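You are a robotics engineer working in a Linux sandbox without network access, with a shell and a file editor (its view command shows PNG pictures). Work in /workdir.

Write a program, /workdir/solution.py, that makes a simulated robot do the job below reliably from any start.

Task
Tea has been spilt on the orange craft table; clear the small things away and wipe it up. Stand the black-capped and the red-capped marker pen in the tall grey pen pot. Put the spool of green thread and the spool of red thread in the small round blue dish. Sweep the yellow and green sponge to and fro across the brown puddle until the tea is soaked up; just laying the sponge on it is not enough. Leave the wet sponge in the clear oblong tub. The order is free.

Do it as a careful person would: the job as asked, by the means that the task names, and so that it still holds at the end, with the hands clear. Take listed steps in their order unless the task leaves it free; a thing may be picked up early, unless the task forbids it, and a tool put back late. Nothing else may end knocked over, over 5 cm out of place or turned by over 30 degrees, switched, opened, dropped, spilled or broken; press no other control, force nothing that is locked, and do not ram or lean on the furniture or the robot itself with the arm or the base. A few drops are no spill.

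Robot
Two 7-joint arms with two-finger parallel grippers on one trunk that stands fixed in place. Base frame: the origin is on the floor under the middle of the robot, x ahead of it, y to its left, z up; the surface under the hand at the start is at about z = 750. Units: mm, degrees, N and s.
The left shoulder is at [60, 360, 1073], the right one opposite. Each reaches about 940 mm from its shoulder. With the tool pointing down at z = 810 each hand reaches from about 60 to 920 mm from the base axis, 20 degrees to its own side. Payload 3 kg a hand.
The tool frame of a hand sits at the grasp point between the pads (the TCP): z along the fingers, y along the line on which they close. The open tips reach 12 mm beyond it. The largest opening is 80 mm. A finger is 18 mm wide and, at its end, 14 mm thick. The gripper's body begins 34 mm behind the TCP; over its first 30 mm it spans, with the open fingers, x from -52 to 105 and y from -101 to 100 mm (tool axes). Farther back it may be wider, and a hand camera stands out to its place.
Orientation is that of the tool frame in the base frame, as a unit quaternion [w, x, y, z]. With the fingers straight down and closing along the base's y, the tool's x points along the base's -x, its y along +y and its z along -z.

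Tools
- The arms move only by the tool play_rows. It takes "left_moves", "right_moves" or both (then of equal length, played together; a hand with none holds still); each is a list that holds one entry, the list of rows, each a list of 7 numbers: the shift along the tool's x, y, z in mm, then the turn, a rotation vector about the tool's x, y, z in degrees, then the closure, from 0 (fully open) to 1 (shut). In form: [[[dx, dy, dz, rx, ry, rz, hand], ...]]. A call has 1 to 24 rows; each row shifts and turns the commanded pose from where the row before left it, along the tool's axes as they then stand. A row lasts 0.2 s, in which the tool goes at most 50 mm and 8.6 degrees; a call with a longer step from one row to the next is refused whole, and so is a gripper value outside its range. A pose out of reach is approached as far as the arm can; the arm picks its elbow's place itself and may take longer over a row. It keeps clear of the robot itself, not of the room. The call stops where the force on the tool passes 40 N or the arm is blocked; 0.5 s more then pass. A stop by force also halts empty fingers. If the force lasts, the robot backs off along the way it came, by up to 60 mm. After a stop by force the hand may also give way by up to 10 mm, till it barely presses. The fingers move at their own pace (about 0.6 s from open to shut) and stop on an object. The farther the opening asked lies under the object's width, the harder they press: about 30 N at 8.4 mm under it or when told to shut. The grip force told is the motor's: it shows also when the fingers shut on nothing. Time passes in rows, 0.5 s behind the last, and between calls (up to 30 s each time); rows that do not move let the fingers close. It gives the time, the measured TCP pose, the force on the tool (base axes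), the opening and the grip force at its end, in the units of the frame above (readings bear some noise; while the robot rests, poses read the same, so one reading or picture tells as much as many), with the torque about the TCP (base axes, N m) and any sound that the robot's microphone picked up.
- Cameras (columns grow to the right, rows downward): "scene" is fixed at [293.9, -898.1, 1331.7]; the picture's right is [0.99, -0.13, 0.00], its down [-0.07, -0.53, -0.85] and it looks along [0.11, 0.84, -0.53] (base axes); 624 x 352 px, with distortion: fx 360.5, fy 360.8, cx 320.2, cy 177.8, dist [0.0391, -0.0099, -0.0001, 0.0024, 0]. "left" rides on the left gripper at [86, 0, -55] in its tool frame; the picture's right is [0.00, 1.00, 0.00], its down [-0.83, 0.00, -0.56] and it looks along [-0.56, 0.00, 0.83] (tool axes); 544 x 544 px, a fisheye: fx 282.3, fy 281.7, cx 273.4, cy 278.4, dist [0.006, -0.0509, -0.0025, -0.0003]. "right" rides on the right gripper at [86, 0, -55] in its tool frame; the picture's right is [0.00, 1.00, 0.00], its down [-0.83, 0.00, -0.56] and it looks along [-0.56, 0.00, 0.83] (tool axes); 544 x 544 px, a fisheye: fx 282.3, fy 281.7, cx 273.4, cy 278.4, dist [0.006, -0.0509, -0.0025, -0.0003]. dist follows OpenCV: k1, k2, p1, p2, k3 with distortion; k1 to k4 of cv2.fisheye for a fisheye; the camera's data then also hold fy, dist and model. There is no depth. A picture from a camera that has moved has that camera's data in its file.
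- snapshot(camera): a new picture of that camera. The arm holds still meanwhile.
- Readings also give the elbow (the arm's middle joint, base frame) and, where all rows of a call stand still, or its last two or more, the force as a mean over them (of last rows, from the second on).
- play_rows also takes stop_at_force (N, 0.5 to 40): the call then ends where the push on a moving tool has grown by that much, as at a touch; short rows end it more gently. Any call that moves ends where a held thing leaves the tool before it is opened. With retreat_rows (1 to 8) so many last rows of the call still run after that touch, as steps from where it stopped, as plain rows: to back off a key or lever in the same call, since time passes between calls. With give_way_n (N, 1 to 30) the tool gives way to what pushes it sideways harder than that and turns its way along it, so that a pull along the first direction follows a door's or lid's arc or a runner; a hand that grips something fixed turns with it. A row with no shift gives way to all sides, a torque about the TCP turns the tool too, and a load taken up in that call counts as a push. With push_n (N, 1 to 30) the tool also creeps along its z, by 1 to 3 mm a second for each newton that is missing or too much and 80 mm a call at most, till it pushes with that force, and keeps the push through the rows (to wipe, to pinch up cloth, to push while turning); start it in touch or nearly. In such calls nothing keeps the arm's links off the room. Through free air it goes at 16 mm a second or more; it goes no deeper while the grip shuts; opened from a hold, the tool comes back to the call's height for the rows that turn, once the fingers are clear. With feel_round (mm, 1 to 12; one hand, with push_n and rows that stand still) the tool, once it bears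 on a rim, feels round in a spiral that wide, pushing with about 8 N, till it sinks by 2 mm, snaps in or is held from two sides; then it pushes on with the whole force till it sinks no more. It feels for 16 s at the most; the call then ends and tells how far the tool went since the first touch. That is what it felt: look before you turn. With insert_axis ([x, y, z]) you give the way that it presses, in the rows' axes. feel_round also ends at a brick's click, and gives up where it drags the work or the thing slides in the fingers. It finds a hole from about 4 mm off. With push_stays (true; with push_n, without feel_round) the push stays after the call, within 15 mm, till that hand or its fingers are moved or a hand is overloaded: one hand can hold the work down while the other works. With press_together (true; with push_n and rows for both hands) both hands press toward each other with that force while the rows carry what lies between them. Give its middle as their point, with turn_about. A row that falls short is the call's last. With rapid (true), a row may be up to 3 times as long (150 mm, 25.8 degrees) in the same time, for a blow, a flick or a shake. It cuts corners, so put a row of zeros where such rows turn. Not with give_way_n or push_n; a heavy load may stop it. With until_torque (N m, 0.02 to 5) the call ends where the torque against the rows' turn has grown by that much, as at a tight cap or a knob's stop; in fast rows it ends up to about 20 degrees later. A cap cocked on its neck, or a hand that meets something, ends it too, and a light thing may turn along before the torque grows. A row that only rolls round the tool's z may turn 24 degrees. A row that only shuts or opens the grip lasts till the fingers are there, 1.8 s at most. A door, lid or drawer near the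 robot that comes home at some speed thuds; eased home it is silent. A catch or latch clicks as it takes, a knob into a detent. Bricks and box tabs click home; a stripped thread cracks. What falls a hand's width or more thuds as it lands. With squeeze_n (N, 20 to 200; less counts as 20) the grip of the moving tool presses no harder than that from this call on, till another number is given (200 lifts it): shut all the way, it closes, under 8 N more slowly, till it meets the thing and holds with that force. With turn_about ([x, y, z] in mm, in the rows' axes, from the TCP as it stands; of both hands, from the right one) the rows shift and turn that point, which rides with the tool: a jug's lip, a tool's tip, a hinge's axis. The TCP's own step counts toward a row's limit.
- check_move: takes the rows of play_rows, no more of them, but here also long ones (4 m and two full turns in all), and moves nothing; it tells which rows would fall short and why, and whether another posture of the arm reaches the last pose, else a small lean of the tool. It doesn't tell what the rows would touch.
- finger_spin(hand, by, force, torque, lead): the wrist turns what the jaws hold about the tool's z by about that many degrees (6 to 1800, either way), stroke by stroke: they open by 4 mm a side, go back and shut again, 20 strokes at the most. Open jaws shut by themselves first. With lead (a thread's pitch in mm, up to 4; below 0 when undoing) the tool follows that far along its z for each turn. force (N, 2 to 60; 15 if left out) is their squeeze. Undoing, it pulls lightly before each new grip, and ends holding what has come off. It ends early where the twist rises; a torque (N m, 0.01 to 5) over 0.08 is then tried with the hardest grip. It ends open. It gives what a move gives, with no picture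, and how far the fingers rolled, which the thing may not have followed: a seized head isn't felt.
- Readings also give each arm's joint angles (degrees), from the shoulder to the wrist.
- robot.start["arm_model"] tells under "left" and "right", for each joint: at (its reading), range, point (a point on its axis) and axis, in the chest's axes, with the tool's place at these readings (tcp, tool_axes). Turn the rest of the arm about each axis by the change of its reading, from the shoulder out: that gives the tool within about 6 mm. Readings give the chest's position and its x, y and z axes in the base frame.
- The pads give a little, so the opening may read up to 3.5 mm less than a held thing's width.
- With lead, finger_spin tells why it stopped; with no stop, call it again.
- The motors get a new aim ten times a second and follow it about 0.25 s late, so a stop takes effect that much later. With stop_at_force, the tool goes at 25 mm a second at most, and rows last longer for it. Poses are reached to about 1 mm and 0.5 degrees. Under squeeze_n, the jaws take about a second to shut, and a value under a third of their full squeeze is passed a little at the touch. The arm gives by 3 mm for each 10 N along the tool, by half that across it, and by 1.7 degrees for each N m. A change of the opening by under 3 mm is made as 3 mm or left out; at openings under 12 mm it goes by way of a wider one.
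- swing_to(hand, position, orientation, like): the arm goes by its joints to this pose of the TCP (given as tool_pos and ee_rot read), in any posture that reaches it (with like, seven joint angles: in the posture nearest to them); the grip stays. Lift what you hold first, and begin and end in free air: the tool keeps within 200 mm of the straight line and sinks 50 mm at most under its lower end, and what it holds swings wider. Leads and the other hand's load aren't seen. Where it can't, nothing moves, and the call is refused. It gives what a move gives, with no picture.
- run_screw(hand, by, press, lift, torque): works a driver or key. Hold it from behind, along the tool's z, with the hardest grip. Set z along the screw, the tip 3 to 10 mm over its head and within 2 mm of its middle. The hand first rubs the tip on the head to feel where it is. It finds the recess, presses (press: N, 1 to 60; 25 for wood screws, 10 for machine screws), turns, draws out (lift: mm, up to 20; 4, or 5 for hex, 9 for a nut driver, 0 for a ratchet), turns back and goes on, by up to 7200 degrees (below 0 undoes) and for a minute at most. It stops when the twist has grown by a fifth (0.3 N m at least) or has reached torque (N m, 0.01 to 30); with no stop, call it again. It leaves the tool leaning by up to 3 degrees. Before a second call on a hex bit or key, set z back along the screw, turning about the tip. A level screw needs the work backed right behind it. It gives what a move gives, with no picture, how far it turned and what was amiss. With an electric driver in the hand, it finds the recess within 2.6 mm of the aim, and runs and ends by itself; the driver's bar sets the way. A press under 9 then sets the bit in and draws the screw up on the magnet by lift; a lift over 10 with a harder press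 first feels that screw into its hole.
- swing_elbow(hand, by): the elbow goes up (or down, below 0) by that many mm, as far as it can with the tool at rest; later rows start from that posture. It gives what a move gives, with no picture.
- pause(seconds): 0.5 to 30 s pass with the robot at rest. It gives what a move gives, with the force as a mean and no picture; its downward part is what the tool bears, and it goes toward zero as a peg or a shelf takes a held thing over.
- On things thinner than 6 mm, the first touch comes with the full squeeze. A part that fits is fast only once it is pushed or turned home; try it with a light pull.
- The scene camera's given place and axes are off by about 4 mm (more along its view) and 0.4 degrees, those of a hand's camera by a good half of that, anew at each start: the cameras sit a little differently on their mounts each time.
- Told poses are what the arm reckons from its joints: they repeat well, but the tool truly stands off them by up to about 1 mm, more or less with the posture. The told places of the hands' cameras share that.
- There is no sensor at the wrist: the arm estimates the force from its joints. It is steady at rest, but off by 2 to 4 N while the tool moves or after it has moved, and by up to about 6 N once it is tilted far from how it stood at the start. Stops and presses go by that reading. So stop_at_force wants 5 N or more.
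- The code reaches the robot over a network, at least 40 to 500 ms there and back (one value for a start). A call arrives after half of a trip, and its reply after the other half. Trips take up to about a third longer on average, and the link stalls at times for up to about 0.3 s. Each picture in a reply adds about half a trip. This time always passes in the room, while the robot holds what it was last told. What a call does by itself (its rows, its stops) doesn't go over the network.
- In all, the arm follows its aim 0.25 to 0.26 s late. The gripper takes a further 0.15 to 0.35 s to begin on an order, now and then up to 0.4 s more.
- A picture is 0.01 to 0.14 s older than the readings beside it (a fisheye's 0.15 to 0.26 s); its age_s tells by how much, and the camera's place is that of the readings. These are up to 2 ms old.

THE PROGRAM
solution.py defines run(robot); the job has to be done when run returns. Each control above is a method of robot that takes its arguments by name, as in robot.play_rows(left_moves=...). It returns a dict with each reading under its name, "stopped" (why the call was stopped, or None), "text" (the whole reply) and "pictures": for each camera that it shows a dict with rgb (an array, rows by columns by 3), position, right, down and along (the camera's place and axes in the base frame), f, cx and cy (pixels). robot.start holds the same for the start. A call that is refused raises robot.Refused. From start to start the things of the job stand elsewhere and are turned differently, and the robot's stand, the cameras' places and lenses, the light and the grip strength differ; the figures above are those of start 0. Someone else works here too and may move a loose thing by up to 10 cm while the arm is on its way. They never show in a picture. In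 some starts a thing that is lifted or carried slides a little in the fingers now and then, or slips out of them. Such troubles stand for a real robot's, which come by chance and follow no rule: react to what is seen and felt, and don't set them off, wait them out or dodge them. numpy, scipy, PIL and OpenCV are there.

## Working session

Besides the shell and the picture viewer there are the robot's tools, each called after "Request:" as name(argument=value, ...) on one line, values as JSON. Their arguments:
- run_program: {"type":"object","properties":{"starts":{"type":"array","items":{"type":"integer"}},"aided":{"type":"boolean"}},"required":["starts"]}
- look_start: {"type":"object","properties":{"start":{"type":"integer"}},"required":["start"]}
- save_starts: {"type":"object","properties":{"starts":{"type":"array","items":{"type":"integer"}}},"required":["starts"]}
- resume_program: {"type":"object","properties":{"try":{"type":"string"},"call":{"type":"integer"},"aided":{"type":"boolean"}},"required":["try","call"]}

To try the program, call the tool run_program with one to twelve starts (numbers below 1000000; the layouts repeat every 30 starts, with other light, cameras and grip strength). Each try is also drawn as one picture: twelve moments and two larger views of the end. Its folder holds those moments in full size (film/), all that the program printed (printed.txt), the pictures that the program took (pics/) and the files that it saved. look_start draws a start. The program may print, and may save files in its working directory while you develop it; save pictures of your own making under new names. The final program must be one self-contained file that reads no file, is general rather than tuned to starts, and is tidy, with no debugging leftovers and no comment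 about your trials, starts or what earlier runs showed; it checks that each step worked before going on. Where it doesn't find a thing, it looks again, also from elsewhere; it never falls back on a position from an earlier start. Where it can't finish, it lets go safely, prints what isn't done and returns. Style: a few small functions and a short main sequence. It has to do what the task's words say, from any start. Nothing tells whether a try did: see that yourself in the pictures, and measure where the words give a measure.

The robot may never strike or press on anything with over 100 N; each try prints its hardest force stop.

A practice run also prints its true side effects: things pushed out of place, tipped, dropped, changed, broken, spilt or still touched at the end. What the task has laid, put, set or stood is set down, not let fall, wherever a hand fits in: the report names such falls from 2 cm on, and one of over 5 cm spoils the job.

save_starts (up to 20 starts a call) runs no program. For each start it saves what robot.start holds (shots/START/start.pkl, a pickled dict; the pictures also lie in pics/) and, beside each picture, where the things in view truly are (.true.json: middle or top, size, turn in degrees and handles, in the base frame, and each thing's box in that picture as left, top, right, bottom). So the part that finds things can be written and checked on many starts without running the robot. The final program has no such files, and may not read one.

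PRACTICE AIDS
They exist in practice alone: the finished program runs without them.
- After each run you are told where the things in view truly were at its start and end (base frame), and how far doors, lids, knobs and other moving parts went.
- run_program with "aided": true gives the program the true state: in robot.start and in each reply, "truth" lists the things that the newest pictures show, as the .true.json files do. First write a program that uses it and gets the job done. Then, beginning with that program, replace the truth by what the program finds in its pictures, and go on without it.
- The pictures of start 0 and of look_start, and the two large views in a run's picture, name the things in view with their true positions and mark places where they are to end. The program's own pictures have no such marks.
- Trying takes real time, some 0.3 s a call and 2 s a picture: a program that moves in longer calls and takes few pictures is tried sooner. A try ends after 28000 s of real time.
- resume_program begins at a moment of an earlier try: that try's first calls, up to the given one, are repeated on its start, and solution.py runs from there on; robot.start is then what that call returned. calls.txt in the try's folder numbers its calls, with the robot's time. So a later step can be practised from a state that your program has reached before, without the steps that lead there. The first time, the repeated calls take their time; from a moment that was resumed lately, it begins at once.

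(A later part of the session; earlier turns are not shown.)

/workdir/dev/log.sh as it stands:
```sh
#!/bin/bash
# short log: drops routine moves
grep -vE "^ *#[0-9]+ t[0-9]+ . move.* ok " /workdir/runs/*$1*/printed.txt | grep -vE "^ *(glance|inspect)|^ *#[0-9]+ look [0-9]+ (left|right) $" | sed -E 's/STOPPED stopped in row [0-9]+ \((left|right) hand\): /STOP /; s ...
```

Request:
run_program(starts=[102,103,104,105,107,111,113,119], aided=true)

```text
start 102: the program ran to its end; ended at 577 s after 204 calls; force stops 0; side effects: none; picture: runs/013_start102/film.png
truly, at the start (base frame, mm): marker pen middle [761.0, 255.0, 759.0], turned 122.0 degrees; pen pot middle [613.0, 463.0, 799.0], turned 160.0 degrees; marker pen middle [684.0, 123.0, 759.0], turned 91.0 degrees; thread spool middle [838.0, -81.0, 771.0], turned -94.0 degrees; dish for yarn ends middle [718.0, -558.0, 773.0], turned -142.0 degrees; thread spool middle [635.0, -30.0, 771.0], turned -103.0 degrees; sponge middle [788.0, -205.0, 766.0]; plastic tub middle [805.0, -366.0, 780.0], turned -116.0 degrees
truly, at the end (base frame, mm): marker pen middle [605.0, 453.0, 819.0], turned -139.0 degrees; pen pot middle [613.0, 463.0, 799.0], turned 160.0 degrees; marker pen middle [594.0, 472.0, 819.0], turned -135.0 degrees; thread spool middle [728.0, -539.0, 779.0], turned -50.0 degrees; dish for yarn ends middle [718.0, -558.0, 773.0], turned -142.0 degrees; thread spool middle [702.0, -567.0, 779.0], turned -58.0 degrees; sponge middle [809.0, -357.0, 770.0]; plastic tub middle [805.0, -366.0, 780.0], turned -116.0 degrees
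83 err [0.3 1.6 0.5]
  option c48 (805,-364,829) lean(42,-21) yaw-116 op76
  LET_DOWN ['right', 'tub']  (call 185, cpu 61)
    #186 t533 r move n1 -> (805,-365,941) lean(42,-21) yaw-117 err0.9 ok F[2 1 1] w47.8/2.9 q5-7 [60 53 70] model b53 r70 sp101
    #187 t539 r move{'stop_at_force': 10} n2 -> (806,-363,836) lean(42,-21) yaw-116 err0.9 ok F[2 0 0] w47.8/4.1 q5-7 [63 49 63] model b50 r62 sp89
    #188 t541 r move{'step': 1.5, 'stop_at_force': 6} n1 -> (805,-364,830) lean(42,-21) yaw-116 err0.7 ok F[3 1 2] w47.9/3.6 q5-7 [63 48 63] model b50 r61 sp88
    #189 look 34 right tub L0.53
    #190 fingers 76 -> w76.0 f0.0
    #191 t547 r move{'step': 25} n2 -> (805,-367,941) lean(5,-2) yaw-116 err0.7 ok F[ 1  1 -1] w76.0/0.1 q5-7 [ 20  61 104] model b60 r111 sp66
  inspect ['right', 'sponge']
    #192 look 35 right 
    find tub: (805.5,-363.9,780.5) z[0.00,0.00,1.00] L0.83 err [0.5 2.1 0.5]
    find sponge: (809.8,-356.1,766.0) z[0.00,0.00,1.00] L0.85 err [ 0.8  0.9 -4. ]
survey []
  #193 t553 l move n9 -> (559,168,1100) lean(0,10) yaw-0 err2.3 ok F[0 1 1] w80.0/0.2 q5-7 [ 2 78 19] model b78 r19 sp178
  #194 look 36 left 
  #195 t557 l move n6 -> (700,331,1079) lean(-0,10) yaw0 err1.1 ok F[0 0 1] w80.0/0.1 q5-7 [-6 83  7] model b83 r2 sp88
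  #196 look 37 left 
  #197 t562 l move n7 -> (480,480,1101) lean(-0,10) yaw0 err1.0 ok F[ 1 -1  2] w80.0/0.0 q5-7 [  0  76 -16] model b76 r-14 sp263
  #198 look 38 left 
  #199 t568 r move n8 -> (559,-171,1100) lean(0,10) yaw-0 err1.2 ok F[ 1  1 -2] w76.0/0.1 q5-7 [ 4 77 18] model b77 r18 sp181
  #200 look 39 right 
  #201 t572 r move n6 -> (701,-330,1080) lean(0,10) yaw-0 err0.6 ok F[ 0  2 -2] w76.0/0.0 q5-7 [ 4 83  0] model b83 r2 sp87
  #202 look 40 right 
  #203 t576 r move n7 -> (479,-481,1101) lean(-0,10) yaw0 err1.6 ok F[ 2  2 -2] w76.0/0.1 q5-7 [ -7  76 -10] model b76 r-14 sp262
  #204 look 41 right 
  find pot: (613.1,462.6,799.0) z[0.00,0.00,1.00] L0.73 err [ 0.1 -0.4  0. ]
  find dish: (714.9,-556.3,773.0) z[0.00,0.00,1.00] L0.79 err [-3.1  1.7  0. ]
  find tub: (803.7,-365.6,780.5) z[0.00,0.00,1.00] L0.82 err [-1.3  0.4  0.5]
  find black pen: (598.2,460.6,817.6) z[-0.20,-0.42,0.88] L0.44 err [-6.8  7.6 -1.4]
  find red pen: (593.5,470.0,820.4) z[-0.26,-0.28,0.92] L0.61 err [-0.5 -2.   1.4]
  find green spool: (725.6,-538.9,779.2) z[0.00,0.00,1.00] L0.64 err [-2.4  0.1  0.2]
  find red spool: (700.0,-565.6,779.2) z[0.00,0.00,1.00] L0.56 err [-2.   1.4  0.2]
  find sponge: NONE
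done
calls 204 pictures 41 cpu 83

start 103: the program ran to its end; ended at 624 s after 272 calls; force stops 0; side effects: sponge is still touched; picture: runs/013_start103/film.png
truly, at the start (base frame, mm): marker pen middle [710.0, 205.0, 759.0], turned 1.0 degrees; pen pot middle [643.0, 642.0, 799.0], turned -98.0 degrees; marker pen middle [826.0, 404.0, 759.0], turned -135.0 degrees; thread spool middle [722.0, -312.0, 771.0], turned 100.0 degrees; dish for yarn ends middle [676.0, -468.0, 773.0], turned 93.0 degrees; thread spool middle [801.0, 73.0, 771.0], turned 89.0 degrees; sponge middle [757.0, -231.0, 766.0]; plastic tub middle [630.0, -300.0, 780.0], turned 90.0 degrees
truly, at the end (base frame, mm): pen pot middle [643.0, 642.0, 799.0], turned -98.0 degrees; marker pen middle [664.0, 647.0, 820.0], turned -59.0 degrees; dish for yarn ends middle [676.0, -468.0, 773.0], turned 93.0 degrees; thread spool middle [688.0, -456.0, 779.0], turned 119.0 degrees; sponge middle [609.0, -709.0, 809.0]; plastic tub middle [630.0, -300.0, 780.0], turned 90.0 degrees; lint roller middle [900.0, -725.0, 776.0], turned 174.0 degrees; yarn skein middle [895.0, -505.0, 798.0], turned 90.0 degrees
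0,-0) yaw-60 op80
    #253 t580 r move n9 -> (610,-709,818) lean(0,-0) yaw-60 err0.7 ok F[ 0  3 -3] w47.1/5.0 q5-7 [ 5 39 24] model b39 r27 sp154
    LET_DOWN ['right']  (call 253, cpu 74)
      #254 t582 r move{'stop_at_force': 10} n2 -> (610,-710,781) lean(-0,0) yaw-60 err0.8 ok F[ 1  0 -2] w47.1/5.8 q5-7 [ 5 36 24] model b36 r28 sp148
      #255 t584 r move{'step': 1.5, 'stop_at_force': 6} n1 -> (610,-709,773) lean(0,0) yaw-60 err0.6 ok F[ 0  1 -1] w47.1/5.4 q5-7 [ 5 35 24] model b35 r27 sp147
      #256 fingers 80 -> w80.1 f0.0
      #257 t587 r move{'step': 25} n2 -> (610,-710,818) lean(0,-0) yaw-60 err0.5 ok F[ 0  2 -2] w80.1/0.0 q5-7 [ 5 38 24] model b38 r27 sp154
  PICK ['left', 'sponge']  (call 257, cpu 74)
    #258 t592 r move n9 -> (479,-481,1100) lean(0,10) yaw0 err1.4 ok F[2 0 0] w80.1/0.1 q5-7 [ -2  76 -15] model b76 r-14 sp262
    !! best_option OutOfReach('the left hand has no way there')
    !! pick OutOfReach('the left hand has no way there')
  PICK ['right', 'sponge']  (call 258, cpu 74)
    option c14 (610,-710,773) lean(-0,-0) yaw-60 op80
    #260 t595 r move n8 -> (610,-710,873) lean(-0,0) yaw-60 err0.4 ok F[1 3 0] w80.1/0.1 q5-7 [ 3 44 26] model b44 r28 sp155
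    glance ['right', 'sponge']
      #261 look 49 right 
      find sponge: (609.8,-708.9,765.0) z[0.00,-0.00,1.00] L0.68 err [-0.2  0.1 -1. ]
    option c2 (610,-709,773) lean(-0,-0) yaw-61 op80
    #263 t601 r move{'stop_at_force': 10} n2 -> (611,-708,773) lean(0,-0) yaw-61 err1.2 ok F[2 1 1] w80.1/0.2 q5-7 [ 5 35 25] model b35 r28 sp147
    STOPPED stopped in row 2 (right hand): the held thing left the tool; the commanded pose is now the measured one
    #264 fingers 47 -> w46.9 f5.3
    #265 t604 r move{'step': 20} n1 -> (611,-708,802) lean(0,-0) yaw-61 err0.9 ok F[ 1  1 -4] w46.6/5.2 q5-7 [ 5 38 25] model b38 r28 sp152
  SWEEP_TEA ['right']  (call 265, cpu 75)
    #266 t608 r move n9 -> (480,-480,1101) lean(0,10) yaw-0 err0.7 ok F[1 3 0] w46.6/5.9 q5-7 [ -2  76 -15] model b76 r-14 sp262
  #267 t613 l move n11 -> (700,96,1000) lean(-0,0) yaw0 err0.3 ok F[ 0 -2  0] w79.6/0.0 q5-7 [-13  64  30] model b63 r22 sp100
  #268 look 50 left 
  #269 t618 l move n11 -> (481,481,1101) lean(0,10) yaw-0 err1.6 ok F[ 0  1 -1] w79.6/0.1 q5-7 [  0  76 -16] model b75 r-14 sp263
  tea 236 spots (array([678.,  72.]), array([810., 228.]))
SET_ASIDE ['right']  (call 269, cpu 76)
  #270 look 51 right tub L0.73
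  option c42 (610,-710,773) lean(-0,-0) yaw-60 op80
CAPPED
calls 272 pictures 51 cpu 77

start 104: the program ran to its end; ended at 519 s after 203 calls; force stops 0; side effects: none; picture: runs/013_start104/film.png
truly, at the start (base frame, mm): marker pen middle [539.0, 251.0, 759.0], turned -78.0 degrees; pen pot middle [691.0, 662.0, 799.0], turned 157.0 degrees; marker pen middle [730.0, 121.0, 759.0], turned -64.0 degrees; thread spool middle [682.0, -174.0, 771.0], turned 179.0 degrees; dish for yarn ends middle [694.0, -327.0, 773.0], turned -75.0 degrees; thread spool middle [598.0, -148.0, 771.0], turned 179.0 degrees; sponge middle [751.0, -74.0, 766.0]; plastic tub middle [542.0, -315.0, 780.0], turned 6.0 degrees
truly, at the end (base frame, mm): marker pen middle [696.0, 658.0, 815.0], turned -59.0 degrees; pen pot middle [690.0, 662.0, 799.0], turned 157.0 degrees; marker pen middle [680.0, 645.0, 819.0], turned -49.0 degrees; thread spool middle [677.0, -327.0, 779.0], turned 180.0 degrees; dish for yarn ends middle [694.0, -327.0, 773.0], turned -75.0 degrees; thread spool middle [707.0, -319.0, 779.0], turned -151.0 degrees; sponge middle [534.0, -315.0, 770.0]; plastic tub middle [542.0, -315.0, 780.0], turned 6.0 degrees
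,1.00] L0.77 err [-0.3 -0.9  0.5]
  option c48 (541,-316,829) lean(-5,47) yaw6 op76
  LET_DOWN ['right', 'tub']  (call 184, cpu 78)
    #185 t479 r move n1 -> (542,-316,940) lean(-5,47) yaw6 err0.2 ok F[ 2 -1  0] w46.6/3.6 q5-7 [-2 99  1] model b99 r-0 sp140
    #186 t485 r move{'stop_at_force': 10} n2 -> (541,-315,837) lean(-5,47) yaw6 err0.9 ok F[ 3 -2  1] w46.6/3.0 q5-7 [-3 89  1] model b89 r-1 sp143
    #187 t488 r move{'step': 1.5, 'stop_at_force': 6} n1 -> (541,-317,829) lean(-5,47) yaw6 err0.8 ok F[ 2 -2  2] w46.6/3.5 q5-7 [-3 88  1] model b88 r-0 sp143
    #188 look 39 right tub L0.42
    #189 fingers 76 -> w75.8 f0.1
    #190 t493 r move{'step': 25} n2 -> (541,-314,941) lean(-1,5) yaw6 err0.9 ok F[ 1 -1  1] w75.8/0.1 q5-7 [ 0 48 -1] model b48 r-1 sp295
  inspect ['right', 'sponge']
    #191 look 40 right 
    find tub: (541.5,-315.8,780.5) z[0.00,0.00,1.00] L0.79 err [-0.5 -0.8  0.5]
    find sponge: (534.6,-316.0,766.0) z[0.00,0.00,1.00] L0.86 err [ 0.6 -1.  -4. ]
survey []
  #192 t499 l move n9 -> (561,171,1100) lean(0,10) yaw0 err1.3 ok F[1 0 0] w79.9/0.0 q5-7 [ 1 78 21] model b78 r19 sp177
  #193 look 41 left 
  #194 t502 l move n6 -> (700,329,1080) lean(0,10) yaw-0 err0.6 ok F[ 0  1 -1] w79.9/0.1 q5-7 [-18  85  13] model b83 r2 sp87
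  #195 look 42 left 
  #196 t507 l move n7 -> (480,479,1100) lean(-0,10) yaw0 err1.1 ok F[ 1 -1 -2] w79.9/0.0 q5-7 [  8  76 -23] model b76 r-14 sp263
  #197 look 43 left 
  #198 t510 r move n6 -> (559,-170,1100) lean(0,10) yaw-0 err0.8 ok F[0 0 0] w75.8/0.0 q5-7 [ 3 77 19] model b77 r19 sp180
  #199 look 44 right 
  #200 t514 r move n6 -> (700,-330,1080) lean(0,10) yaw-0 err0.4 ok F[1 0 2] w75.8/0.0 q5-7 [-1 83  4] model b83 r2 sp88
  #201 look 45 right 
  #202 t518 r move n7 -> (480,-480,1100) lean(0,10) yaw-0 err0.3 ok F[1 0 2] w75.8/0.1 q5-7 [ -3  76 -13] model b76 r-14 sp262
  #203 look 46 right 
  find pot: (687.7,661.5,799.0) z[0.00,0.00,1.00] L0.69 err [-2.3 -0.5  0. ]
  find dish: (693.0,-327.6,773.0) z[0.00,0.00,1.00] L0.80 err [-1.  -0.6  0. ]
  find tub: (542.6,-315.6,780.5) z[0.00,0.00,1.00] L0.76 err [ 0.6 -0.6  0.5]
  find black pen: (685.7,644.6,816.0) z[0.42,-0.30,0.86] L0.43 err [ 5.7 -0.4 -3. ]
  find red pen: (679.6,642.6,819.2) z[0.26,-0.33,0.91] L0.65 err [-0.4 -2.4  0.2]
  find green spool: (676.6,-328.3,779.2) z[0.00,0.00,1.00] L0.69 err [-0.4 -1.3  0.2]
  find red spool: (706.6,-320.2,779.2) z[0.00,0.00,1.00] L0.61 err [-0.4 -1.2  0.2]
  find sponge: NONE
done
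calls 203 pictures 46 cpu 105

start 105: the program ran to its end; ended at 431 s after 191 calls; force stops 0; side effects: none; picture: runs/013_start105/film.png
truly, at the start (base frame, mm): marker pen middle [799.0, 93.0, 759.0], turned -64.0 degrees; pen pot middle [559.0, 448.0, 799.0], turned -58.0 degrees; marker pen middle [839.0, 316.0, 759.0], turned 2.0 degrees; thread spool middle [807.0, -362.0, 771.0], turned 30.0 degrees; dish for yarn ends middle [600.0, -411.0, 773.0], turned -51.0 degrees; thread spool middle [771.0, -115.0, 771.0], turned -111.0 degrees; sponge middle [618.0, -136.0, 766.0]; plastic tub middle [655.0, -641.0, 780.0], turned 158.0 degrees
truly, at the end (base frame, mm): marker pen middle [559.0, 435.0, 818.0], turned -78.0 degrees; pen pot middle [559.0, 448.0, 799.0], turned -58.0 degrees; marker pen middle [585.0, 455.0, 822.0], turned -163.0 degrees; thread spool middle [616.0, -412.0, 779.0], turned 29.0 degrees; dish for yarn ends middle [600.0, -411.0, 773.0], turned -51.0 degrees; thread spool middle [582.0, -412.0, 779.0], turned -111.0 degrees; sponge middle [645.0, -637.0, 770.0]; plastic tub middle [655.0, -641.0, 780.0], turned 158.0 degrees
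.00] L0.80 err [-1.6  5.4 -7.5]
  option c52 (646,-639,829) lean(12,31) yaw-21 op76
  LET_DOWN ['right', 'tub']  (call 171, cpu 56)
    #172 t393 r move n1 -> (646,-639,937) lean(12,31) yaw-21 err1.1 ok F[ 2  1 -1] w47.8/3.1 q5-7 [ -4 104  -2] model b104 r-3 sp25
    #173 t398 r move{'stop_at_force': 10} n2 -> (646,-638,837) lean(12,30) yaw-21 err1.0 ok F[2 2 0] w47.8/3.5 q5-7 [-3 94 -2] model b94 r-3 sp32
    #174 t400 r move{'step': 1.5, 'stop_at_force': 6} n1 -> (646,-638,829) lean(12,30) yaw-21 err0.2 ok F[1 1 0] w47.8/3.2 q5-7 [-3 93 -2] model b93 r-3 sp32
    #175 look 32 right tub L0.35
    #176 fingers 76 -> w75.9 f0.1
    #177 t405 r move{'step': 25} n2 -> (647,-643,939) lean(2,5) yaw-23 err0.9 ok F[-1 -1  0] w75.9/0.1 q5-7 [-3 59  0] model b59 r-2 sp132
  inspect ['right', 'sponge']
    #178 look 33 right 
    find tub: (653.3,-641.0,780.5) z[0.00,0.00,1.00] L0.80 err [-1.7  0.   0.5]
    find sponge: (644.0,-637.8,766.0) z[0.00,0.00,1.00] L0.81 err [-1.  -0.8 -4. ]
survey []
  #179 t410 l move n9 -> (559,170,1100) lean(-0,10) yaw0 err1.0 ok F[0 1 1] w32.4/0.1 q5-7 [ 3 78 19] model b78 r18 sp178
  #180 look 34 left 
  #181 t413 l move n6 -> (700,330,1081) lean(-0,10) yaw-0 err0.8 ok F[0 0 0] w32.4/0.0 q5-7 [-4 83  5] model b83 r2 sp87
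  #182 look 35 left 
  #183 t417 l move n7 -> (481,480,1100) lean(0,10) yaw-0 err0.7 ok F[0 0 0] w32.4/0.0 q5-7 [ -2  76 -14] model b76 r-14 sp262
  #184 look 36 left 
  #186 t424 r move n13 -> (560,-170,1099) lean(0,10) yaw0 err0.8 ok F[ 1  1 -1] w75.9/0.1 q5-7 [ 3 77 19] model b77 r18 sp179
  #187 look 37 right 
  #188 t427 r move n6 -> (700,-330,1081) lean(-0,10) yaw0 err0.8 ok F[1 0 0] w75.9/0.1 q5-7 [-7 84  7] model b84 r2 sp86
  #189 look 38 right 
  #190 t430 r move n7 -> (479,-479,1098) lean(0,10) yaw-0 err2.0 ok F[-1  1 -1] w75.9/0.1 q5-7 [  0  75 -16] model b75 r-14 sp264
  #191 look 39 right 
  find pot: (559.2,446.7,799.0) z[0.00,0.00,1.00] L0.68 err [ 0.2 -1.3  0. ]
  find dish: (597.0,-413.4,773.0) z[0.00,0.00,1.00] L0.77 err [-3.  -2.4  0. ]
  find tub: (654.6,-645.8,780.5) z[0.00,0.00,1.00] L0.77 err [-0.4 -4.8  0.5]
  find black pen: (559.6,433.7,818.8) z[0.08,-0.43,0.90] L0.67 err [ 0.6 -1.3  0.8]
  find red pen: (576.2,453.3,824.4) z[0.18,-0.03,0.98] L0.48 err [-8.8 -1.7  2.4]
  find green spool: (614.4,-415.1,779.2) z[0.00,0.00,1.00] L0.79 err [-1.6 -3.1  0.2]
  find red spool: (579.5,-415.1,779.2) z[0.00,0.00,1.00] L0.75 err [-2.5 -3.1  0.2]
  find sponge: NONE
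done
calls 191 pictures 39 cpu 76

start 107: the program ran to its end; ended at 454 s after 194 calls; force stops 0; side effects: none; picture: runs/013_start107/film.png
truly, at the start (base frame, mm): marker pen middle [864.0, 406.0, 759.0], turned 6.0 degrees; pen pot middle [774.0, 582.0, 799.0], turned 20.0 degrees; marker pen middle [864.0, 506.0, 759.0], turned -90.0 degrees; thread spool middle [609.0, -175.0, 771.0], turned 11.0 degrees; dish for yarn ends middle [803.0, -501.0, 773.0], turned -129.0 degrees; thread spool middle [699.0, -167.0, 771.0], turned -97.0 degrees; sponge middle [744.0, -89.0, 766.0]; plastic tub middle [653.0, -286.0, 780.0], turned -24.0 degrees
truly, at the end (base frame, mm): marker pen middle [779.0, 579.0, 816.0], turned -65.0 degrees; pen pot middle [774.0, 582.0, 799.0], turned 20.0 degrees; marker pen middle [762.0, 565.0, 819.0], turned -61.0 degrees; thread spool middle [793.0, -494.0, 779.0], turned 6.0 degrees; dish for yarn ends middle [803.0, -501.0, 773.0], turned -129.0 degrees; thread spool middle [817.0, -516.0, 779.0], turned -96.0 degrees; sponge middle [645.0, -282.0, 770.0]; plastic tub middle [653.0, -286.0, 780.0], turned -24.0 degrees
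truly, parts that move: dial turns from 0 (shut) to 355 (open) degrees: 0 at the start, 0 to 0 on the way, 0 at the end
0,0.00,1.00] L0.79 err [0.9 0.7 0.5]
  option c48 (654,-285,829) lean(19,43) yaw-24 op76
  LET_DOWN ['right', 'tub']  (call 175, cpu 74)
    #176 t419 r move n1 -> (653,-285,939) lean(19,43) yaw-24 err0.5 ok F[-4 -2 -3] w46.8/4.0 q5-7 [  9 106  29] model b108 r23 sp48
    #177 t424 r move{'stop_at_force': 10} n2 -> (653,-285,837) lean(19,43) yaw-24 err0.8 ok F[-2  0 -2] w46.8/3.9 q5-7 [ 7 97 26] model b99 r20 sp50
    #178 t426 r move{'step': 1.5, 'stop_at_force': 6} n1 -> (654,-285,831) lean(19,43) yaw-24 err1.2 ok F[-4 -1 -1] w46.8/3.4 q5-7 [ 7 97 27] model b98 r20 sp50
    #179 look 39 right tub L0.52
    #180 fingers 76 -> w75.6 f0.0
    #181 t431 r move{'step': 25} n2 -> (653,-286,939) lean(2,5) yaw-25 err0.6 ok F[-1  0  0] w75.6/0.0 q5-7 [-4 53 34] model b53 r29 sp186
  inspect ['right', 'sponge']
    #182 look 40 right 
    find tub: (653.3,-285.6,780.5) z[0.00,0.00,1.00] L0.81 err [0.3 0.4 0.5]
    find sponge: (646.7,-282.4,766.0) z[0.00,0.00,1.00] L0.86 err [ 1.7 -0.4 -4. ]
survey []
  #183 t436 l move n9 -> (560,170,1100) lean(-0,10) yaw0 err0.7 ok F[0 1 0] w80.0/0.0 q5-7 [ 2 77 20] model b77 r19 sp178
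  #184 look 41 left 
  #185 t440 l move n6 -> (700,330,1080) lean(-0,10) yaw0 err0.6 ok F[1 0 0] w80.0/0.0 q5-7 [-12  84  10] model b83 r3 sp87
  #186 look 42 left 
  #187 t443 l move n7 -> (481,481,1102) lean(0,10) yaw-0 err2.1 ok F[0 0 0] w80.0/0.2 q5-7 [  3  76 -19] model b76 r-14 sp260
  #188 look 43 left 
  #189 t447 r move n6 -> (560,-171,1100) lean(0,10) yaw-0 err0.8 ok F[-1  1 -2] w75.6/0.0 q5-7 [ 3 77 20] model b77 r19 sp180
  #190 look 44 right 
  #191 t450 r move n6 -> (701,-329,1080) lean(0,10) yaw0 err1.0 ok F[-2  1 -2] w75.6/0.1 q5-7 [-5 83  6] model b83 r2 sp87
  #192 look 45 right 
  #193 t453 r move n7 -> (480,-480,1101) lean(-0,10) yaw0 err0.8 ok F[-1  3 -1] w75.6/0.1 q5-7 [ -1  76 -15] model b76 r-14 sp262
  #194 look 46 right 
  find pot: (776.9,581.4,799.0) z[0.00,0.00,1.00] L0.69 err [ 2.9 -0.6  0. ]
  find dish: (805.1,-500.6,773.0) z[0.00,0.00,1.00] L0.75 err [2.1 0.4 0. ]
  find tub: (654.5,-285.6,780.5) z[0.00,0.00,1.00] L0.84 err [1.5 0.4 0.5]
  find black pen: NONE
  find red pen: (765.4,563.8,820.4) z[0.19,-0.33,0.92] L0.70 err [ 3.4 -1.2  1.4]
  find green spool: (794.8,-493.3,779.2) z[0.00,0.00,1.00] L0.61 err [1.8 0.7 0.2]
  find red spool: (818.7,-515.7,779.2) z[0.00,0.00,1.00] L0.46 err [1.7 0.3 0.2]
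  find sponge: (647.7,-282.8,766.0) z[0.00,0.00,1.00] L0.61 err [ 2.7 -0.8 -4. ]
done
calls 194 pictures 46 cpu 94

start 111: the program ran to its end; ended at 522 s after 203 calls; force stops 0; side effects: none; picture: runs/013_start111/film.png
truly, at the start (base frame, mm): marker pen middle [557.0, 183.0, 759.0], turned -82.0 degrees; pen pot middle [692.0, 243.0, 799.0], turned 107.0 degrees; marker pen middle [736.0, 481.0, 759.0], turned 2.0 degrees; thread spool middle [815.0, -293.0, 771.0], turned -98.0 degrees; dish for yarn ends middle [557.0, -399.0, 773.0], turned -101.0 degrees; thread spool middle [717.0, -174.0, 771.0], turned -35.0 degrees; sponge middle [710.0, -389.0, 766.0]; plastic tub middle [625.0, -612.0, 780.0], turned 97.0 degrees
truly, at the end (base frame, mm): marker pen middle [688.0, 232.0, 818.0], turned -95.0 degrees; pen pot middle [692.0, 243.0, 799.0], turned 107.0 degrees; marker pen middle [715.0, 252.0, 821.0], turned -47.0 degrees; thread spool middle [573.0, -398.0, 779.0], turned -98.0 degrees; dish for yarn ends middle [557.0, -399.0, 773.0], turned -101.0 degrees; thread spool middle [539.0, -405.0, 779.0], turned -36.0 degrees; sponge middle [624.0, -604.0, 770.0]; plastic tub middle [625.0, -612.0, 780.0], turned 97.0 degrees
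1.00] L0.53 err [-3.   7.8 -7.5]
  option c48 (624,-609,829) lean(47,5) yaw-84 op76
  LET_DOWN ['right', 'tub']  (call 184, cpu 85)
    #185 t480 r move n1 -> (625,-610,940) lean(47,5) yaw-84 err0.9 ok F[-2  2  0] w47.6/3.5 q5-7 [37 95 38] model b93 r40 sp82
    #186 t485 r move{'stop_at_force': 10} n2 -> (625,-609,836) lean(46,5) yaw-84 err1.0 ok F[-2  1 -2] w47.6/3.6 q5-7 [38 87 33] model b84 r35 sp83
    #187 t487 r move{'step': 1.5, 'stop_at_force': 6} n1 -> (624,-609,830) lean(46,5) yaw-84 err0.6 ok F[ 0 -1 -1] w47.6/3.5 q5-7 [38 86 33] model b84 r35 sp83
    #188 look 39 right tub L0.51
    #189 fingers 76 -> w75.6 f0.0
    #190 t493 r move{'step': 25} n2 -> (622,-610,941) lean(5,1) yaw-84 err1.2 ok F[0 2 0] w75.6/0.1 q5-7 [13 53 50] model b53 r55 sp176
  inspect ['right', 'sponge']
    #191 look 40 right 
    find tub: (624.0,-609.5,780.5) z[0.00,0.00,1.00] L0.81 err [-1.   2.5  0.5]
    find sponge: (623.2,-602.3,766.0) z[0.00,0.00,1.00] L0.83 err [-0.8  1.7 -4. ]
survey []
  #192 t500 l move n9 -> (561,170,1100) lean(-0,10) yaw0 err1.2 ok F[ 1  3 -2] w32.1/0.2 q5-7 [ 3 78 19] model b78 r19 sp177
  #193 look 41 left 
  #194 t503 l move n6 -> (700,330,1080) lean(-0,10) yaw0 err0.3 ok F[ 0  3 -1] w32.1/0.0 q5-7 [-5 83  6] model b83 r3 sp87
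  #195 look 42 left 
  #196 t507 l move n7 -> (481,481,1101) lean(-0,10) yaw-0 err1.7 ok F[ 0  1 -2] w32.1/0.0 q5-7 [ -1  76 -16] model b76 r-14 sp261
  #197 look 43 left 
  #198 t513 r move n12 -> (557,-171,1100) lean(-0,10) yaw0 err3.0 ok F[0 1 2] w75.6/0.1 q5-7 [ 3 77 18] model b77 r18 sp182
  #199 look 44 right 
  #200 t517 r move n6 -> (700,-330,1080) lean(0,10) yaw0 err0.5 ok F[1 0 0] w75.6/0.1 q5-7 [ 1 83  2] model b83 r2 sp88
  #201 look 45 right 
  #202 t521 r move n7 -> (480,-480,1101) lean(0,10) yaw0 err0.7 ok F[1 2 0] w75.6/0.0 q5-7 [ -5  76 -12] model b76 r-14 sp263
  #203 look 46 right 
  find pot: (691.6,243.3,799.0) z[0.00,0.00,1.00] L0.74 err [-0.4  0.3  0. ]
  find dish: (554.9,-397.1,773.0) z[0.00,0.00,1.00] L0.77 err [-2.1  1.9  0. ]
  find tub: (622.2,-610.1,780.5) z[0.00,0.00,1.00] L0.83 err [-2.8  1.9  0.5]
  find black pen: (687.8,233.2,818.9) z[-0.05,-0.43,0.90] L0.68 err [-0.2  1.2  0.9]
  find red pen: (706.0,253.8,823.0) z[0.27,-0.04,0.96] L0.47 err [-9.   1.8  2. ]
  find green spool: (570.7,-396.7,779.2) z[0.00,0.00,1.00] L0.83 err [-2.3  1.3  0.2]
  find red spool: (536.7,-403.3,779.2) z[0.00,0.00,1.00] L0.69 err [-2.3  1.7  0.2]
  find sponge: NONE
done
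calls 203 pictures 46 cpu 107

start 113: the program ran to its end; ended at 381 s after 173 calls; force stops 0; side effects: none; picture: runs/013_start113/film.png
truly, at the start (base frame, mm): marker pen middle [436.0, 188.0, 759.0], turned -87.0 degrees; pen pot middle [456.0, 464.0, 799.0], turned -78.0 degrees; marker pen middle [784.0, 304.0, 759.0], turned -14.0 degrees; thread spool middle [508.0, -189.0, 771.0], turned 48.0 degrees; dish for yarn ends middle [671.0, -280.0, 773.0], turned 12.0 degrees; thread spool middle [555.0, -349.0, 771.0], turned -136.0 degrees; sponge middle [662.0, -168.0, 766.0]; plastic tub middle [488.0, -546.0, 780.0], turned -164.0 degrees
truly, at the end (base frame, mm): marker pen middle [455.0, 453.0, 818.0], turned -89.0 degrees; pen pot middle [455.0, 464.0, 799.0], turned -78.0 degrees; marker pen middle [429.0, 472.0, 822.0], turned -18.0 degrees; thread spool middle [649.0, -279.0, 779.0], turned 47.0 degrees; dish for yarn ends middle [671.0, -280.0, 773.0], turned 12.0 degrees; thread spool middle [693.0, -280.0, 779.0], turned -134.0 degrees; sponge middle [481.0, -548.0, 770.0]; plastic tub middle [488.0, -546.0, 780.0], turned -164.0 degrees; yarn skein middle [764.0, 600.0, 790.0], turned 90.0 degrees
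truly, parts that move: dial turns from 0 (shut) to 355 (open) degrees: 0 at the start, 0 to 0 on the way, 0 at the end
ion c48 (488,-547,829) lean(-13,45) yaw16 op76
  LET_DOWN ['right', 'tub']  (call 154, cpu 63)
    #155 t344 r move n1 -> (488,-547,939) lean(-13,45) yaw16 err0.8 ok F[ 0  1 -2] w48.1/3.7 q5-7 [-20  90 -23] model b90 r-21 sp187
    #156 t350 r move{'stop_at_force': 10} n2 -> (488,-546,836) lean(-13,45) yaw16 err0.8 ok F[ 0  0 -1] w48.1/3.2 q5-7 [-20  79 -20] model b80 r-18 sp189
    #157 t351 r move{'step': 1.5, 'stop_at_force': 6} n1 -> (487,-547,830) lean(-13,45) yaw16 err0.8 ok F[-1  0  0] w48.3/3.5 q5-7 [-20  78 -20] model b79 r-17 sp189
    #158 look 33 right tub L0.47
    #159 fingers 76 -> w76.2 f0.2
    #160 t356 r move{'step': 25} n2 -> (486,-548,939) lean(-1,5) yaw16 err0.4 ok F[-1  1 -1] w76.2/0.0 q5-7 [ -4  45 -36] model b45 r-36 sp318
  inspect ['right', 'sponge']
    #161 look 34 right 
    find tub: (487.7,-546.7,780.5) z[0.00,0.00,1.00] L0.81 err [-0.3 -0.7  0.5]
    find sponge: (481.1,-548.7,766.0) z[0.00,0.00,1.00] L0.83 err [ 0.1 -0.7 -4. ]
survey []
  #162 t362 l move n9 -> (560,170,1102) lean(-0,10) yaw-0 err2.0 ok F[ 0  2 -1] w31.9/0.1 q5-7 [ 3 77 19] model b77 r18 sp179
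  #163 look 35 left 
  #164 t365 l move n6 -> (700,331,1080) lean(0,10) yaw0 err1.4 ok F[-2  1  0] w31.9/0.0 q5-7 [ 0 83  3] model b83 r3 sp87
  #165 look 36 left 
  #166 t368 l move n7 -> (481,480,1100) lean(-0,10) yaw-0 err0.7 ok F[-1  3  0] w31.9/0.1 q5-7 [ -4  76 -13] model b76 r-14 sp262
  #167 look 37 left 
  #168 t374 r move n11 -> (559,-169,1099) lean(-0,10) yaw-0 err1.7 ok F[-1  0 -1] w76.2/0.1 q5-7 [ 3 77 19] model b77 r19 sp180
  #169 look 38 right 
  #170 t377 r move n6 -> (701,-329,1080) lean(-0,10) yaw-0 err0.7 ok F[ 0 -1 -2] w76.2/0.1 q5-7 [-2 83  4] model b83 r3 sp86
  #171 look 39 right 
  #172 t380 r move n7 -> (481,-481,1100) lean(-0,10) yaw0 err1.6 ok F[-1  0 -2] w76.2/0.1 q5-7 [ -3  76 -14] model b76 r-14 sp261
  #173 look 40 right 
  find pot: (454.2,463.2,799.0) z[0.00,0.00,1.00] L0.71 err [-0.8 -0.8  0. ]
  find dish: (669.9,-282.1,773.0) z[0.00,0.00,1.00] L0.82 err [-1.1 -2.1  0. ]
  find tub: (486.4,-547.4,780.5) z[0.00,0.00,1.00] L0.79 err [-1.6 -1.4  0.5]
  find black pen: (455.7,451.1,818.4) z[0.01,-0.45,0.89] L0.62 err [ 0.7 -1.9  0.4]
  find red pen: (429.3,471.9,825.5) z[-0.00,-0.02,1.00] L0.61 err [ 0.3 -0.1  3.5]
  find green spool: (648.6,-281.8,779.2) z[0.00,0.00,1.00] L0.69 err [-0.4 -2.8  0.2]
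  find red spool: (692.3,-281.8,779.2) z[0.00,0.00,1.00] L0.70 err [-0.7 -1.8  0.2]
  find sponge: NONE
done
calls 173 pictures 40 cpu 85

start 119: the program ran to its end; ended at 624 s after 286 calls; force stops 0; side effects: none; picture: runs/013_start119/film.png
truly, at the start (base frame, mm): marker pen middle [655.0, 262.0, 759.0], turned 31.0 degrees; pen pot middle [672.0, 377.0, 799.0], turned 134.0 degrees; marker pen middle [785.0, 452.0, 759.0], turned 109.0 degrees; thread spool middle [578.0, -267.0, 771.0], turned -128.0 degrees; dish for yarn ends middle [762.0, -261.0, 773.0], turned -132.0 degrees; thread spool middle [559.0, -45.0, 771.0], turned -141.0 degrees; sponge middle [649.0, -117.0, 766.0]; plastic tub middle [687.0, -500.0, 780.0], turned -102.0 degrees
truly, at the end (base frame, mm): marker pen middle [731.0, 211.0, 758.0], turned 60.0 degrees; pen pot middle [672.0, 377.0, 799.0], turned 134.0 degrees; marker pen middle [659.0, 376.0, 818.0], turned -164.0 degrees; thread spool middle [742.0, -262.0, 779.0], turned -128.0 degrees; dish for yarn ends middle [762.0, -261.0, 773.0], turned -132.0 degrees; thread spool middle [773.0, -256.0, 779.0], turned -145.0 degrees; sponge middle [685.0, -508.0, 770.0]; plastic tub middle [687.0, -500.0, 780.0], turned -102.0 degrees; red yarn middle [895.0, 461.0, 753.0]; white yarn scrap middle [1099.0, 300.0, 760.0]; punch needle middle [1092.0, 299.0, 764.0], turned 170.0 degrees; punch needle middle [1101.0, 233.0, 764.0], turned 171.0 degrees; punch needle middle [1099.0, 264.0, 764.0], turned 168.0 degrees; red yarn scrap middle [1111.0, 268.0, 758.0]; yarn skein middle [864.0, 650.0, 790.0], turned 90.0 degrees
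-44] model b64 r-46 sp127
    #266 look 45 right tub L0.64
    #267 fingers 76 -> w76.0 f0.0
    #268 t570 r move{'step': 25} n2 -> (689,-504,939) lean(-5,1) yaw77 err0.5 ok F[-1  0  0] w76.0/0.0 q5-7 [-20  53 -77] model b52 r-85 sp156
  inspect ['right', 'sponge']
    #269 look 46 right 
    find tub: (687.7,-500.8,780.5) z[0.00,0.00,1.00] L0.83 err [ 0.7 -0.8  0.5]
    find sponge: (686.4,-507.8,766.0) z[0.00,0.00,1.00] L0.83 err [ 1.4  0.2 -4. ]
survey []
  #270 t576 l move n9 -> (561,171,1101) lean(-0,10) yaw0 err1.7 ok F[-2  1  1] w32.2/0.1 q5-7 [ 3 78 19] model b78 r19 sp177
  #271 look 47 left 
  #272 t579 l move n6 -> (700,329,1080) lean(-0,10) yaw0 err0.7 ok F[-1  1  2] w32.2/0.1 q5-7 [-3 83  5] model b83 r3 sp87
  #273 look 48 left 
  #274 t583 l move n7 -> (481,481,1100) lean(0,10) yaw-0 err1.3 ok F[ 1 -1  2] w32.2/0.1 q5-7 [ -3  76 -14] model b76 r-14 sp262
  #275 look 49 left 
  #276 t588 r move n10 -> (558,-171,1101) lean(-0,10) yaw0 err2.0 ok F[ 0  2 -1] w76.0/0.2 q5-7 [ 2 77 19] model b77 r19 sp180
  #277 look 50 right 
  #278 t591 r move n6 -> (700,-331,1078) lean(0,10) yaw-0 err1.7 ok F[-1  0  0] w76.0/0.0 q5-7 [-9 84  8] model b83 r2 sp87
  #279 look 51 right 
  #280 t595 r move n7 -> (480,-480,1100) lean(0,10) yaw-0 err0.5 ok F[-1  0 -2] w76.0/0.0 q5-7 [  1  75 -17] model b76 r-14 sp263
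  #281 look 52 right 
  find pot: (672.4,375.6,799.0) z[0.00,0.00,1.00] L0.77 err [ 0.4 -1.4  0. ]
  find dish: (761.9,-263.1,773.0) z[0.00,0.00,1.00] L0.75 err [-0.1 -2.1  0. ]
  find tub: (688.0,-502.8,780.5) z[0.00,0.00,1.00] L0.85 err [ 1.  -2.8  0.5]
  find black pen: (729.9,210.0,759.0) z[0.51,0.86,0.00] L0.86 err [-1.1 -1.   1. ]
  find red pen: (658.9,373.0,819.3) z[-0.40,-0.11,0.91] L0.65 err [-0.1 -3.   1.3]
  find green spool: (741.9,-264.4,779.2) z[0.00,0.00,1.00] L0.58 err [-0.1 -2.4  0.2]
  find red spool: (773.0,-258.4,779.2) z[0.00,0.00,1.00] L0.54 err [ 0.  -2.4  0.2]
  find sponge: (685.6,-512.2,766.0) z[0.00,0.00,1.00] L0.39 err [ 0.6 -4.2 -4. ]
PUT_AWAY ['black pen']  (call 281, cpu 92)
  PICK ['left', 'black pen']  (call 281, cpu 92)
    option c68 (748,240,764) lean(0,-0) yaw59 op46
    #283 t617 l move n8 -> (749,241,864) lean(-0,-0) yaw59 err1.0 ok F[-2  0  2] w79.8/0.0 q5-7 [-4 49 71] model b49 r69 sp108
    glance ['left', 'black pen']
      #284 look 53 left 
      find black pen: (731.0,210.0,759.0) z[0.51,0.86,0.00] L0.82 err [-0. -1.  1.]
    option c55 (749,240,764) lean(0,-0) yaw59 op46
CAPPED
calls 286 pictures 53 cpu 93
```

```bash
cd /workdir; dev/log.sh 013_start119 160 | grep -vE "find (dish|tub|pot|green|red spool|sponge)" | head -90
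```

```text
survey []
  find black pen: (654.3,261.7,759.0) z[0.86,0.51,0.00] L0.89 err [-0.7 -0.3  0. ]
  find red pen: (783.2,449.6,759.0) z[-0.32,0.95,0.00] L0.84 err [-1.8 -2.4  0. ]
  tea 1121 spots (array([ 582., -114.]), array([798., 126.]))
PUT_AWAY ['black pen']  (call 12, cpu 24)
  PICK ['left', 'black pen']  (call 12, cpu 24)
    option c82 (646,257,764) lean(-0,0) yaw-150 op46
      find black pen: (655.2,262.1,759.0) z[0.86,0.51,0.00] L0.83 err [0.2 0.1 0. ]
    option c62 (647,257,764) lean(-0,0) yaw-150 op46
    #19 fingers 0 -> w15.9 f31.3
SET_ASIDE ['left']  (call 20, cpu 25)
  held black pen: [10. -0.  5.] tilt90.0 -> [6.7 0.  8.7] tilt90.1 L0.70
  #21 look 8 left pot L0.52
  option c18 (644,207,767) lean(-0,0) yaw-150 op44
  LET_DOWN ['left']  (call 23, cpu 26)
    #26 fingers 44 -> w43.9 f0.0
PUT_AWAY ['black pen']  (call 27, cpu 26)
  PICK ['left', 'black pen']  (call 27, cpu 26)
    option c61 (641,205,764) lean(-0,0) yaw-150 op46
      find black pen: (655.1,206.5,759.0) z[0.87,0.49,0.00] L0.86 err [0.1 0.5 1. ]
    option c61 (646,202,764) lean(-0,0) yaw-151 op46
    #33 fingers 0 -> w15.9 f31.3
SET_ASIDE ['left']  (call 34, cpu 27)
  held black pen: [10.  0.  5.] tilt90.0 -> [7.3 0.  7.7] tilt90.8 L0.67
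  #35 look 10 left pot L0.55
  option c13 (644,206,766) lean(-0,1) yaw-150 op44
  LET_DOWN ['left']  (call 37, cpu 28)
    #40 fingers 44 -> w43.9 f0.2
PUT_AWAY ['black pen']  (call 41, cpu 28)
  PICK ['left', 'black pen']  (call 41, cpu 28)
    option c61 (641,205,764) lean(-0,0) yaw-150 op46
      find black pen: (651.9,210.6,759.0) z[0.87,0.50,0.00] L0.85 err [0.9 0.6 1. ]
    option c61 (643,206,764) lean(-0,0) yaw-150 op46
    #47 fingers 0 -> w15.7 f30.7
SET_ASIDE ['left']  (call 48, cpu 29)
  held black pen: [10. -0.  5.] tilt90.0 -> [7.2 0.  6.7] tilt85.0 L0.66
  #49 look 12 left pot L0.51
  option c19 (643,206,765) lean(2,-4) yaw-150 op44
  LET_DOWN ['left']  (call 51, cpu 31)
    #54 fingers 44 -> w43.7 f0.0
PUT_AWAY ['black pen']  (call 55, cpu 31)
  PICK ['left', 'black pen']  (call 55, cpu 31)
    option c62 (641,205,764) lean(-0,0) yaw-150 op46
      find black pen: (652.4,210.0,758.6) z[0.88,0.48,-0.00] L0.86 err [0.4 0.  0.6]
    option c61 (644,205,764) lean(-0,0) yaw-151 op46
    #61 fingers 0 -> w15.9 f31.0
SET_ASIDE ['left']  (call 62, cpu 31)
  held black pen: [10.   0.   5.4] tilt90.0 -> [8.3 0.  6.5] tilt91.1 L0.66
  #63 look 14 left pot L0.53
  option c12 (643,206,765) lean(-1,1) yaw-150 op44
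  LET_DOWN ['left']  (call 65, cpu 34)
    #68 fingers 44 -> w43.8 f0.1
PUT_AWAY ['black pen']  (call 69, cpu 34)
  PICK ['left', 'black pen']  (call 69, cpu 34)
    option c61 (641,205,764) lean(-0,0) yaw-150 op46
      find black pen: (651.7,210.2,759.0) z[0.87,0.49,0.00] L0.85 err [0.7 0.2 1. ]
    option c61 (643,205,764) lean(-0,0) yaw-151 op46
    #75 fingers 0 -> w15.9 f30.6
SET_ASIDE ['left']  (call 76, cpu 35)
  held black pen: [10.  0.  5.] tilt90.0 -> [9.  0.  6.6] tilt90.2 L0.70
  #77 look 16 left pot L0.53
  option c13 (642,206,765) lean(-0,0) yaw-150 op44
  LET_DOWN ['left']  (call 79, cpu 36)
    #82 fingers 44 -> w43.9 f0.1
PUT_AWAY ['black pen']  (call 83, cpu 36)
  PICK ['left', 'black pen']  (call 83, cpu 36)
    option c61 (641,205,764) lean(-0,0) yaw-150 op46
      find black pen: (651.2,210.7,759.0) z[0.87,0.50,0.00] L0.86 err [ 0.2 -0.3  1. ]
    option c61 (642,206,764) lean(-0,0) yaw-150 op46
    #89 fingers 0 -> w15.9 f31.3
SET_ASIDE ['left']  (call 90, cpu 37)
  held black pen: [10.  0.  5.] tilt90.0 -> [4.7 0.  6.7] tilt82.9 L0.60
  #91 look 18 left pot L0.52
  option c23 (727,205,765) lean(6,-4) yaw-120 op44
  LET_DOWN ['left']  (call 93, cpu 39)
    #96 fingers 44 -> w43.9 f0.0
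PUT_AWAY ['black pen']  (call 97, cpu 39)
  PICK ['left', 'black pen']  (call 97, cpu 39)
    option c64 (725,201,764) lean(-0,0) yaw-120 op46
      find black pen: (733.7,213.3,758.9) z[0.52,0.85,-0.00] L0.86 err [-0.3 -0.7  0.9]
    option c55 (729,205,764) lean(-0,0) yaw-121 op46
    #103 fingers 0 -> w15.9 f31.3
SET_ASIDE ['left']  (call 104, cpu 39)
  held black pen: [10.  -0.   5.1] tilt90.0 -> [ 9.3 -0.   6.5] tilt90.2 L0.70
  #105 look 20 left pot L0.56
  option c4 (725,202,764) lean(-0,0) yaw-120 op44
  LET_DOWN ['left']  (call 107, cpu 41)
    #110 fingers 44 -> w43.9 f0.1
PUT_AWAY ['black pen']  (call 111, cpu 41)
  PICK ['left', 'black pen']  (call 111, cpu 41)
```

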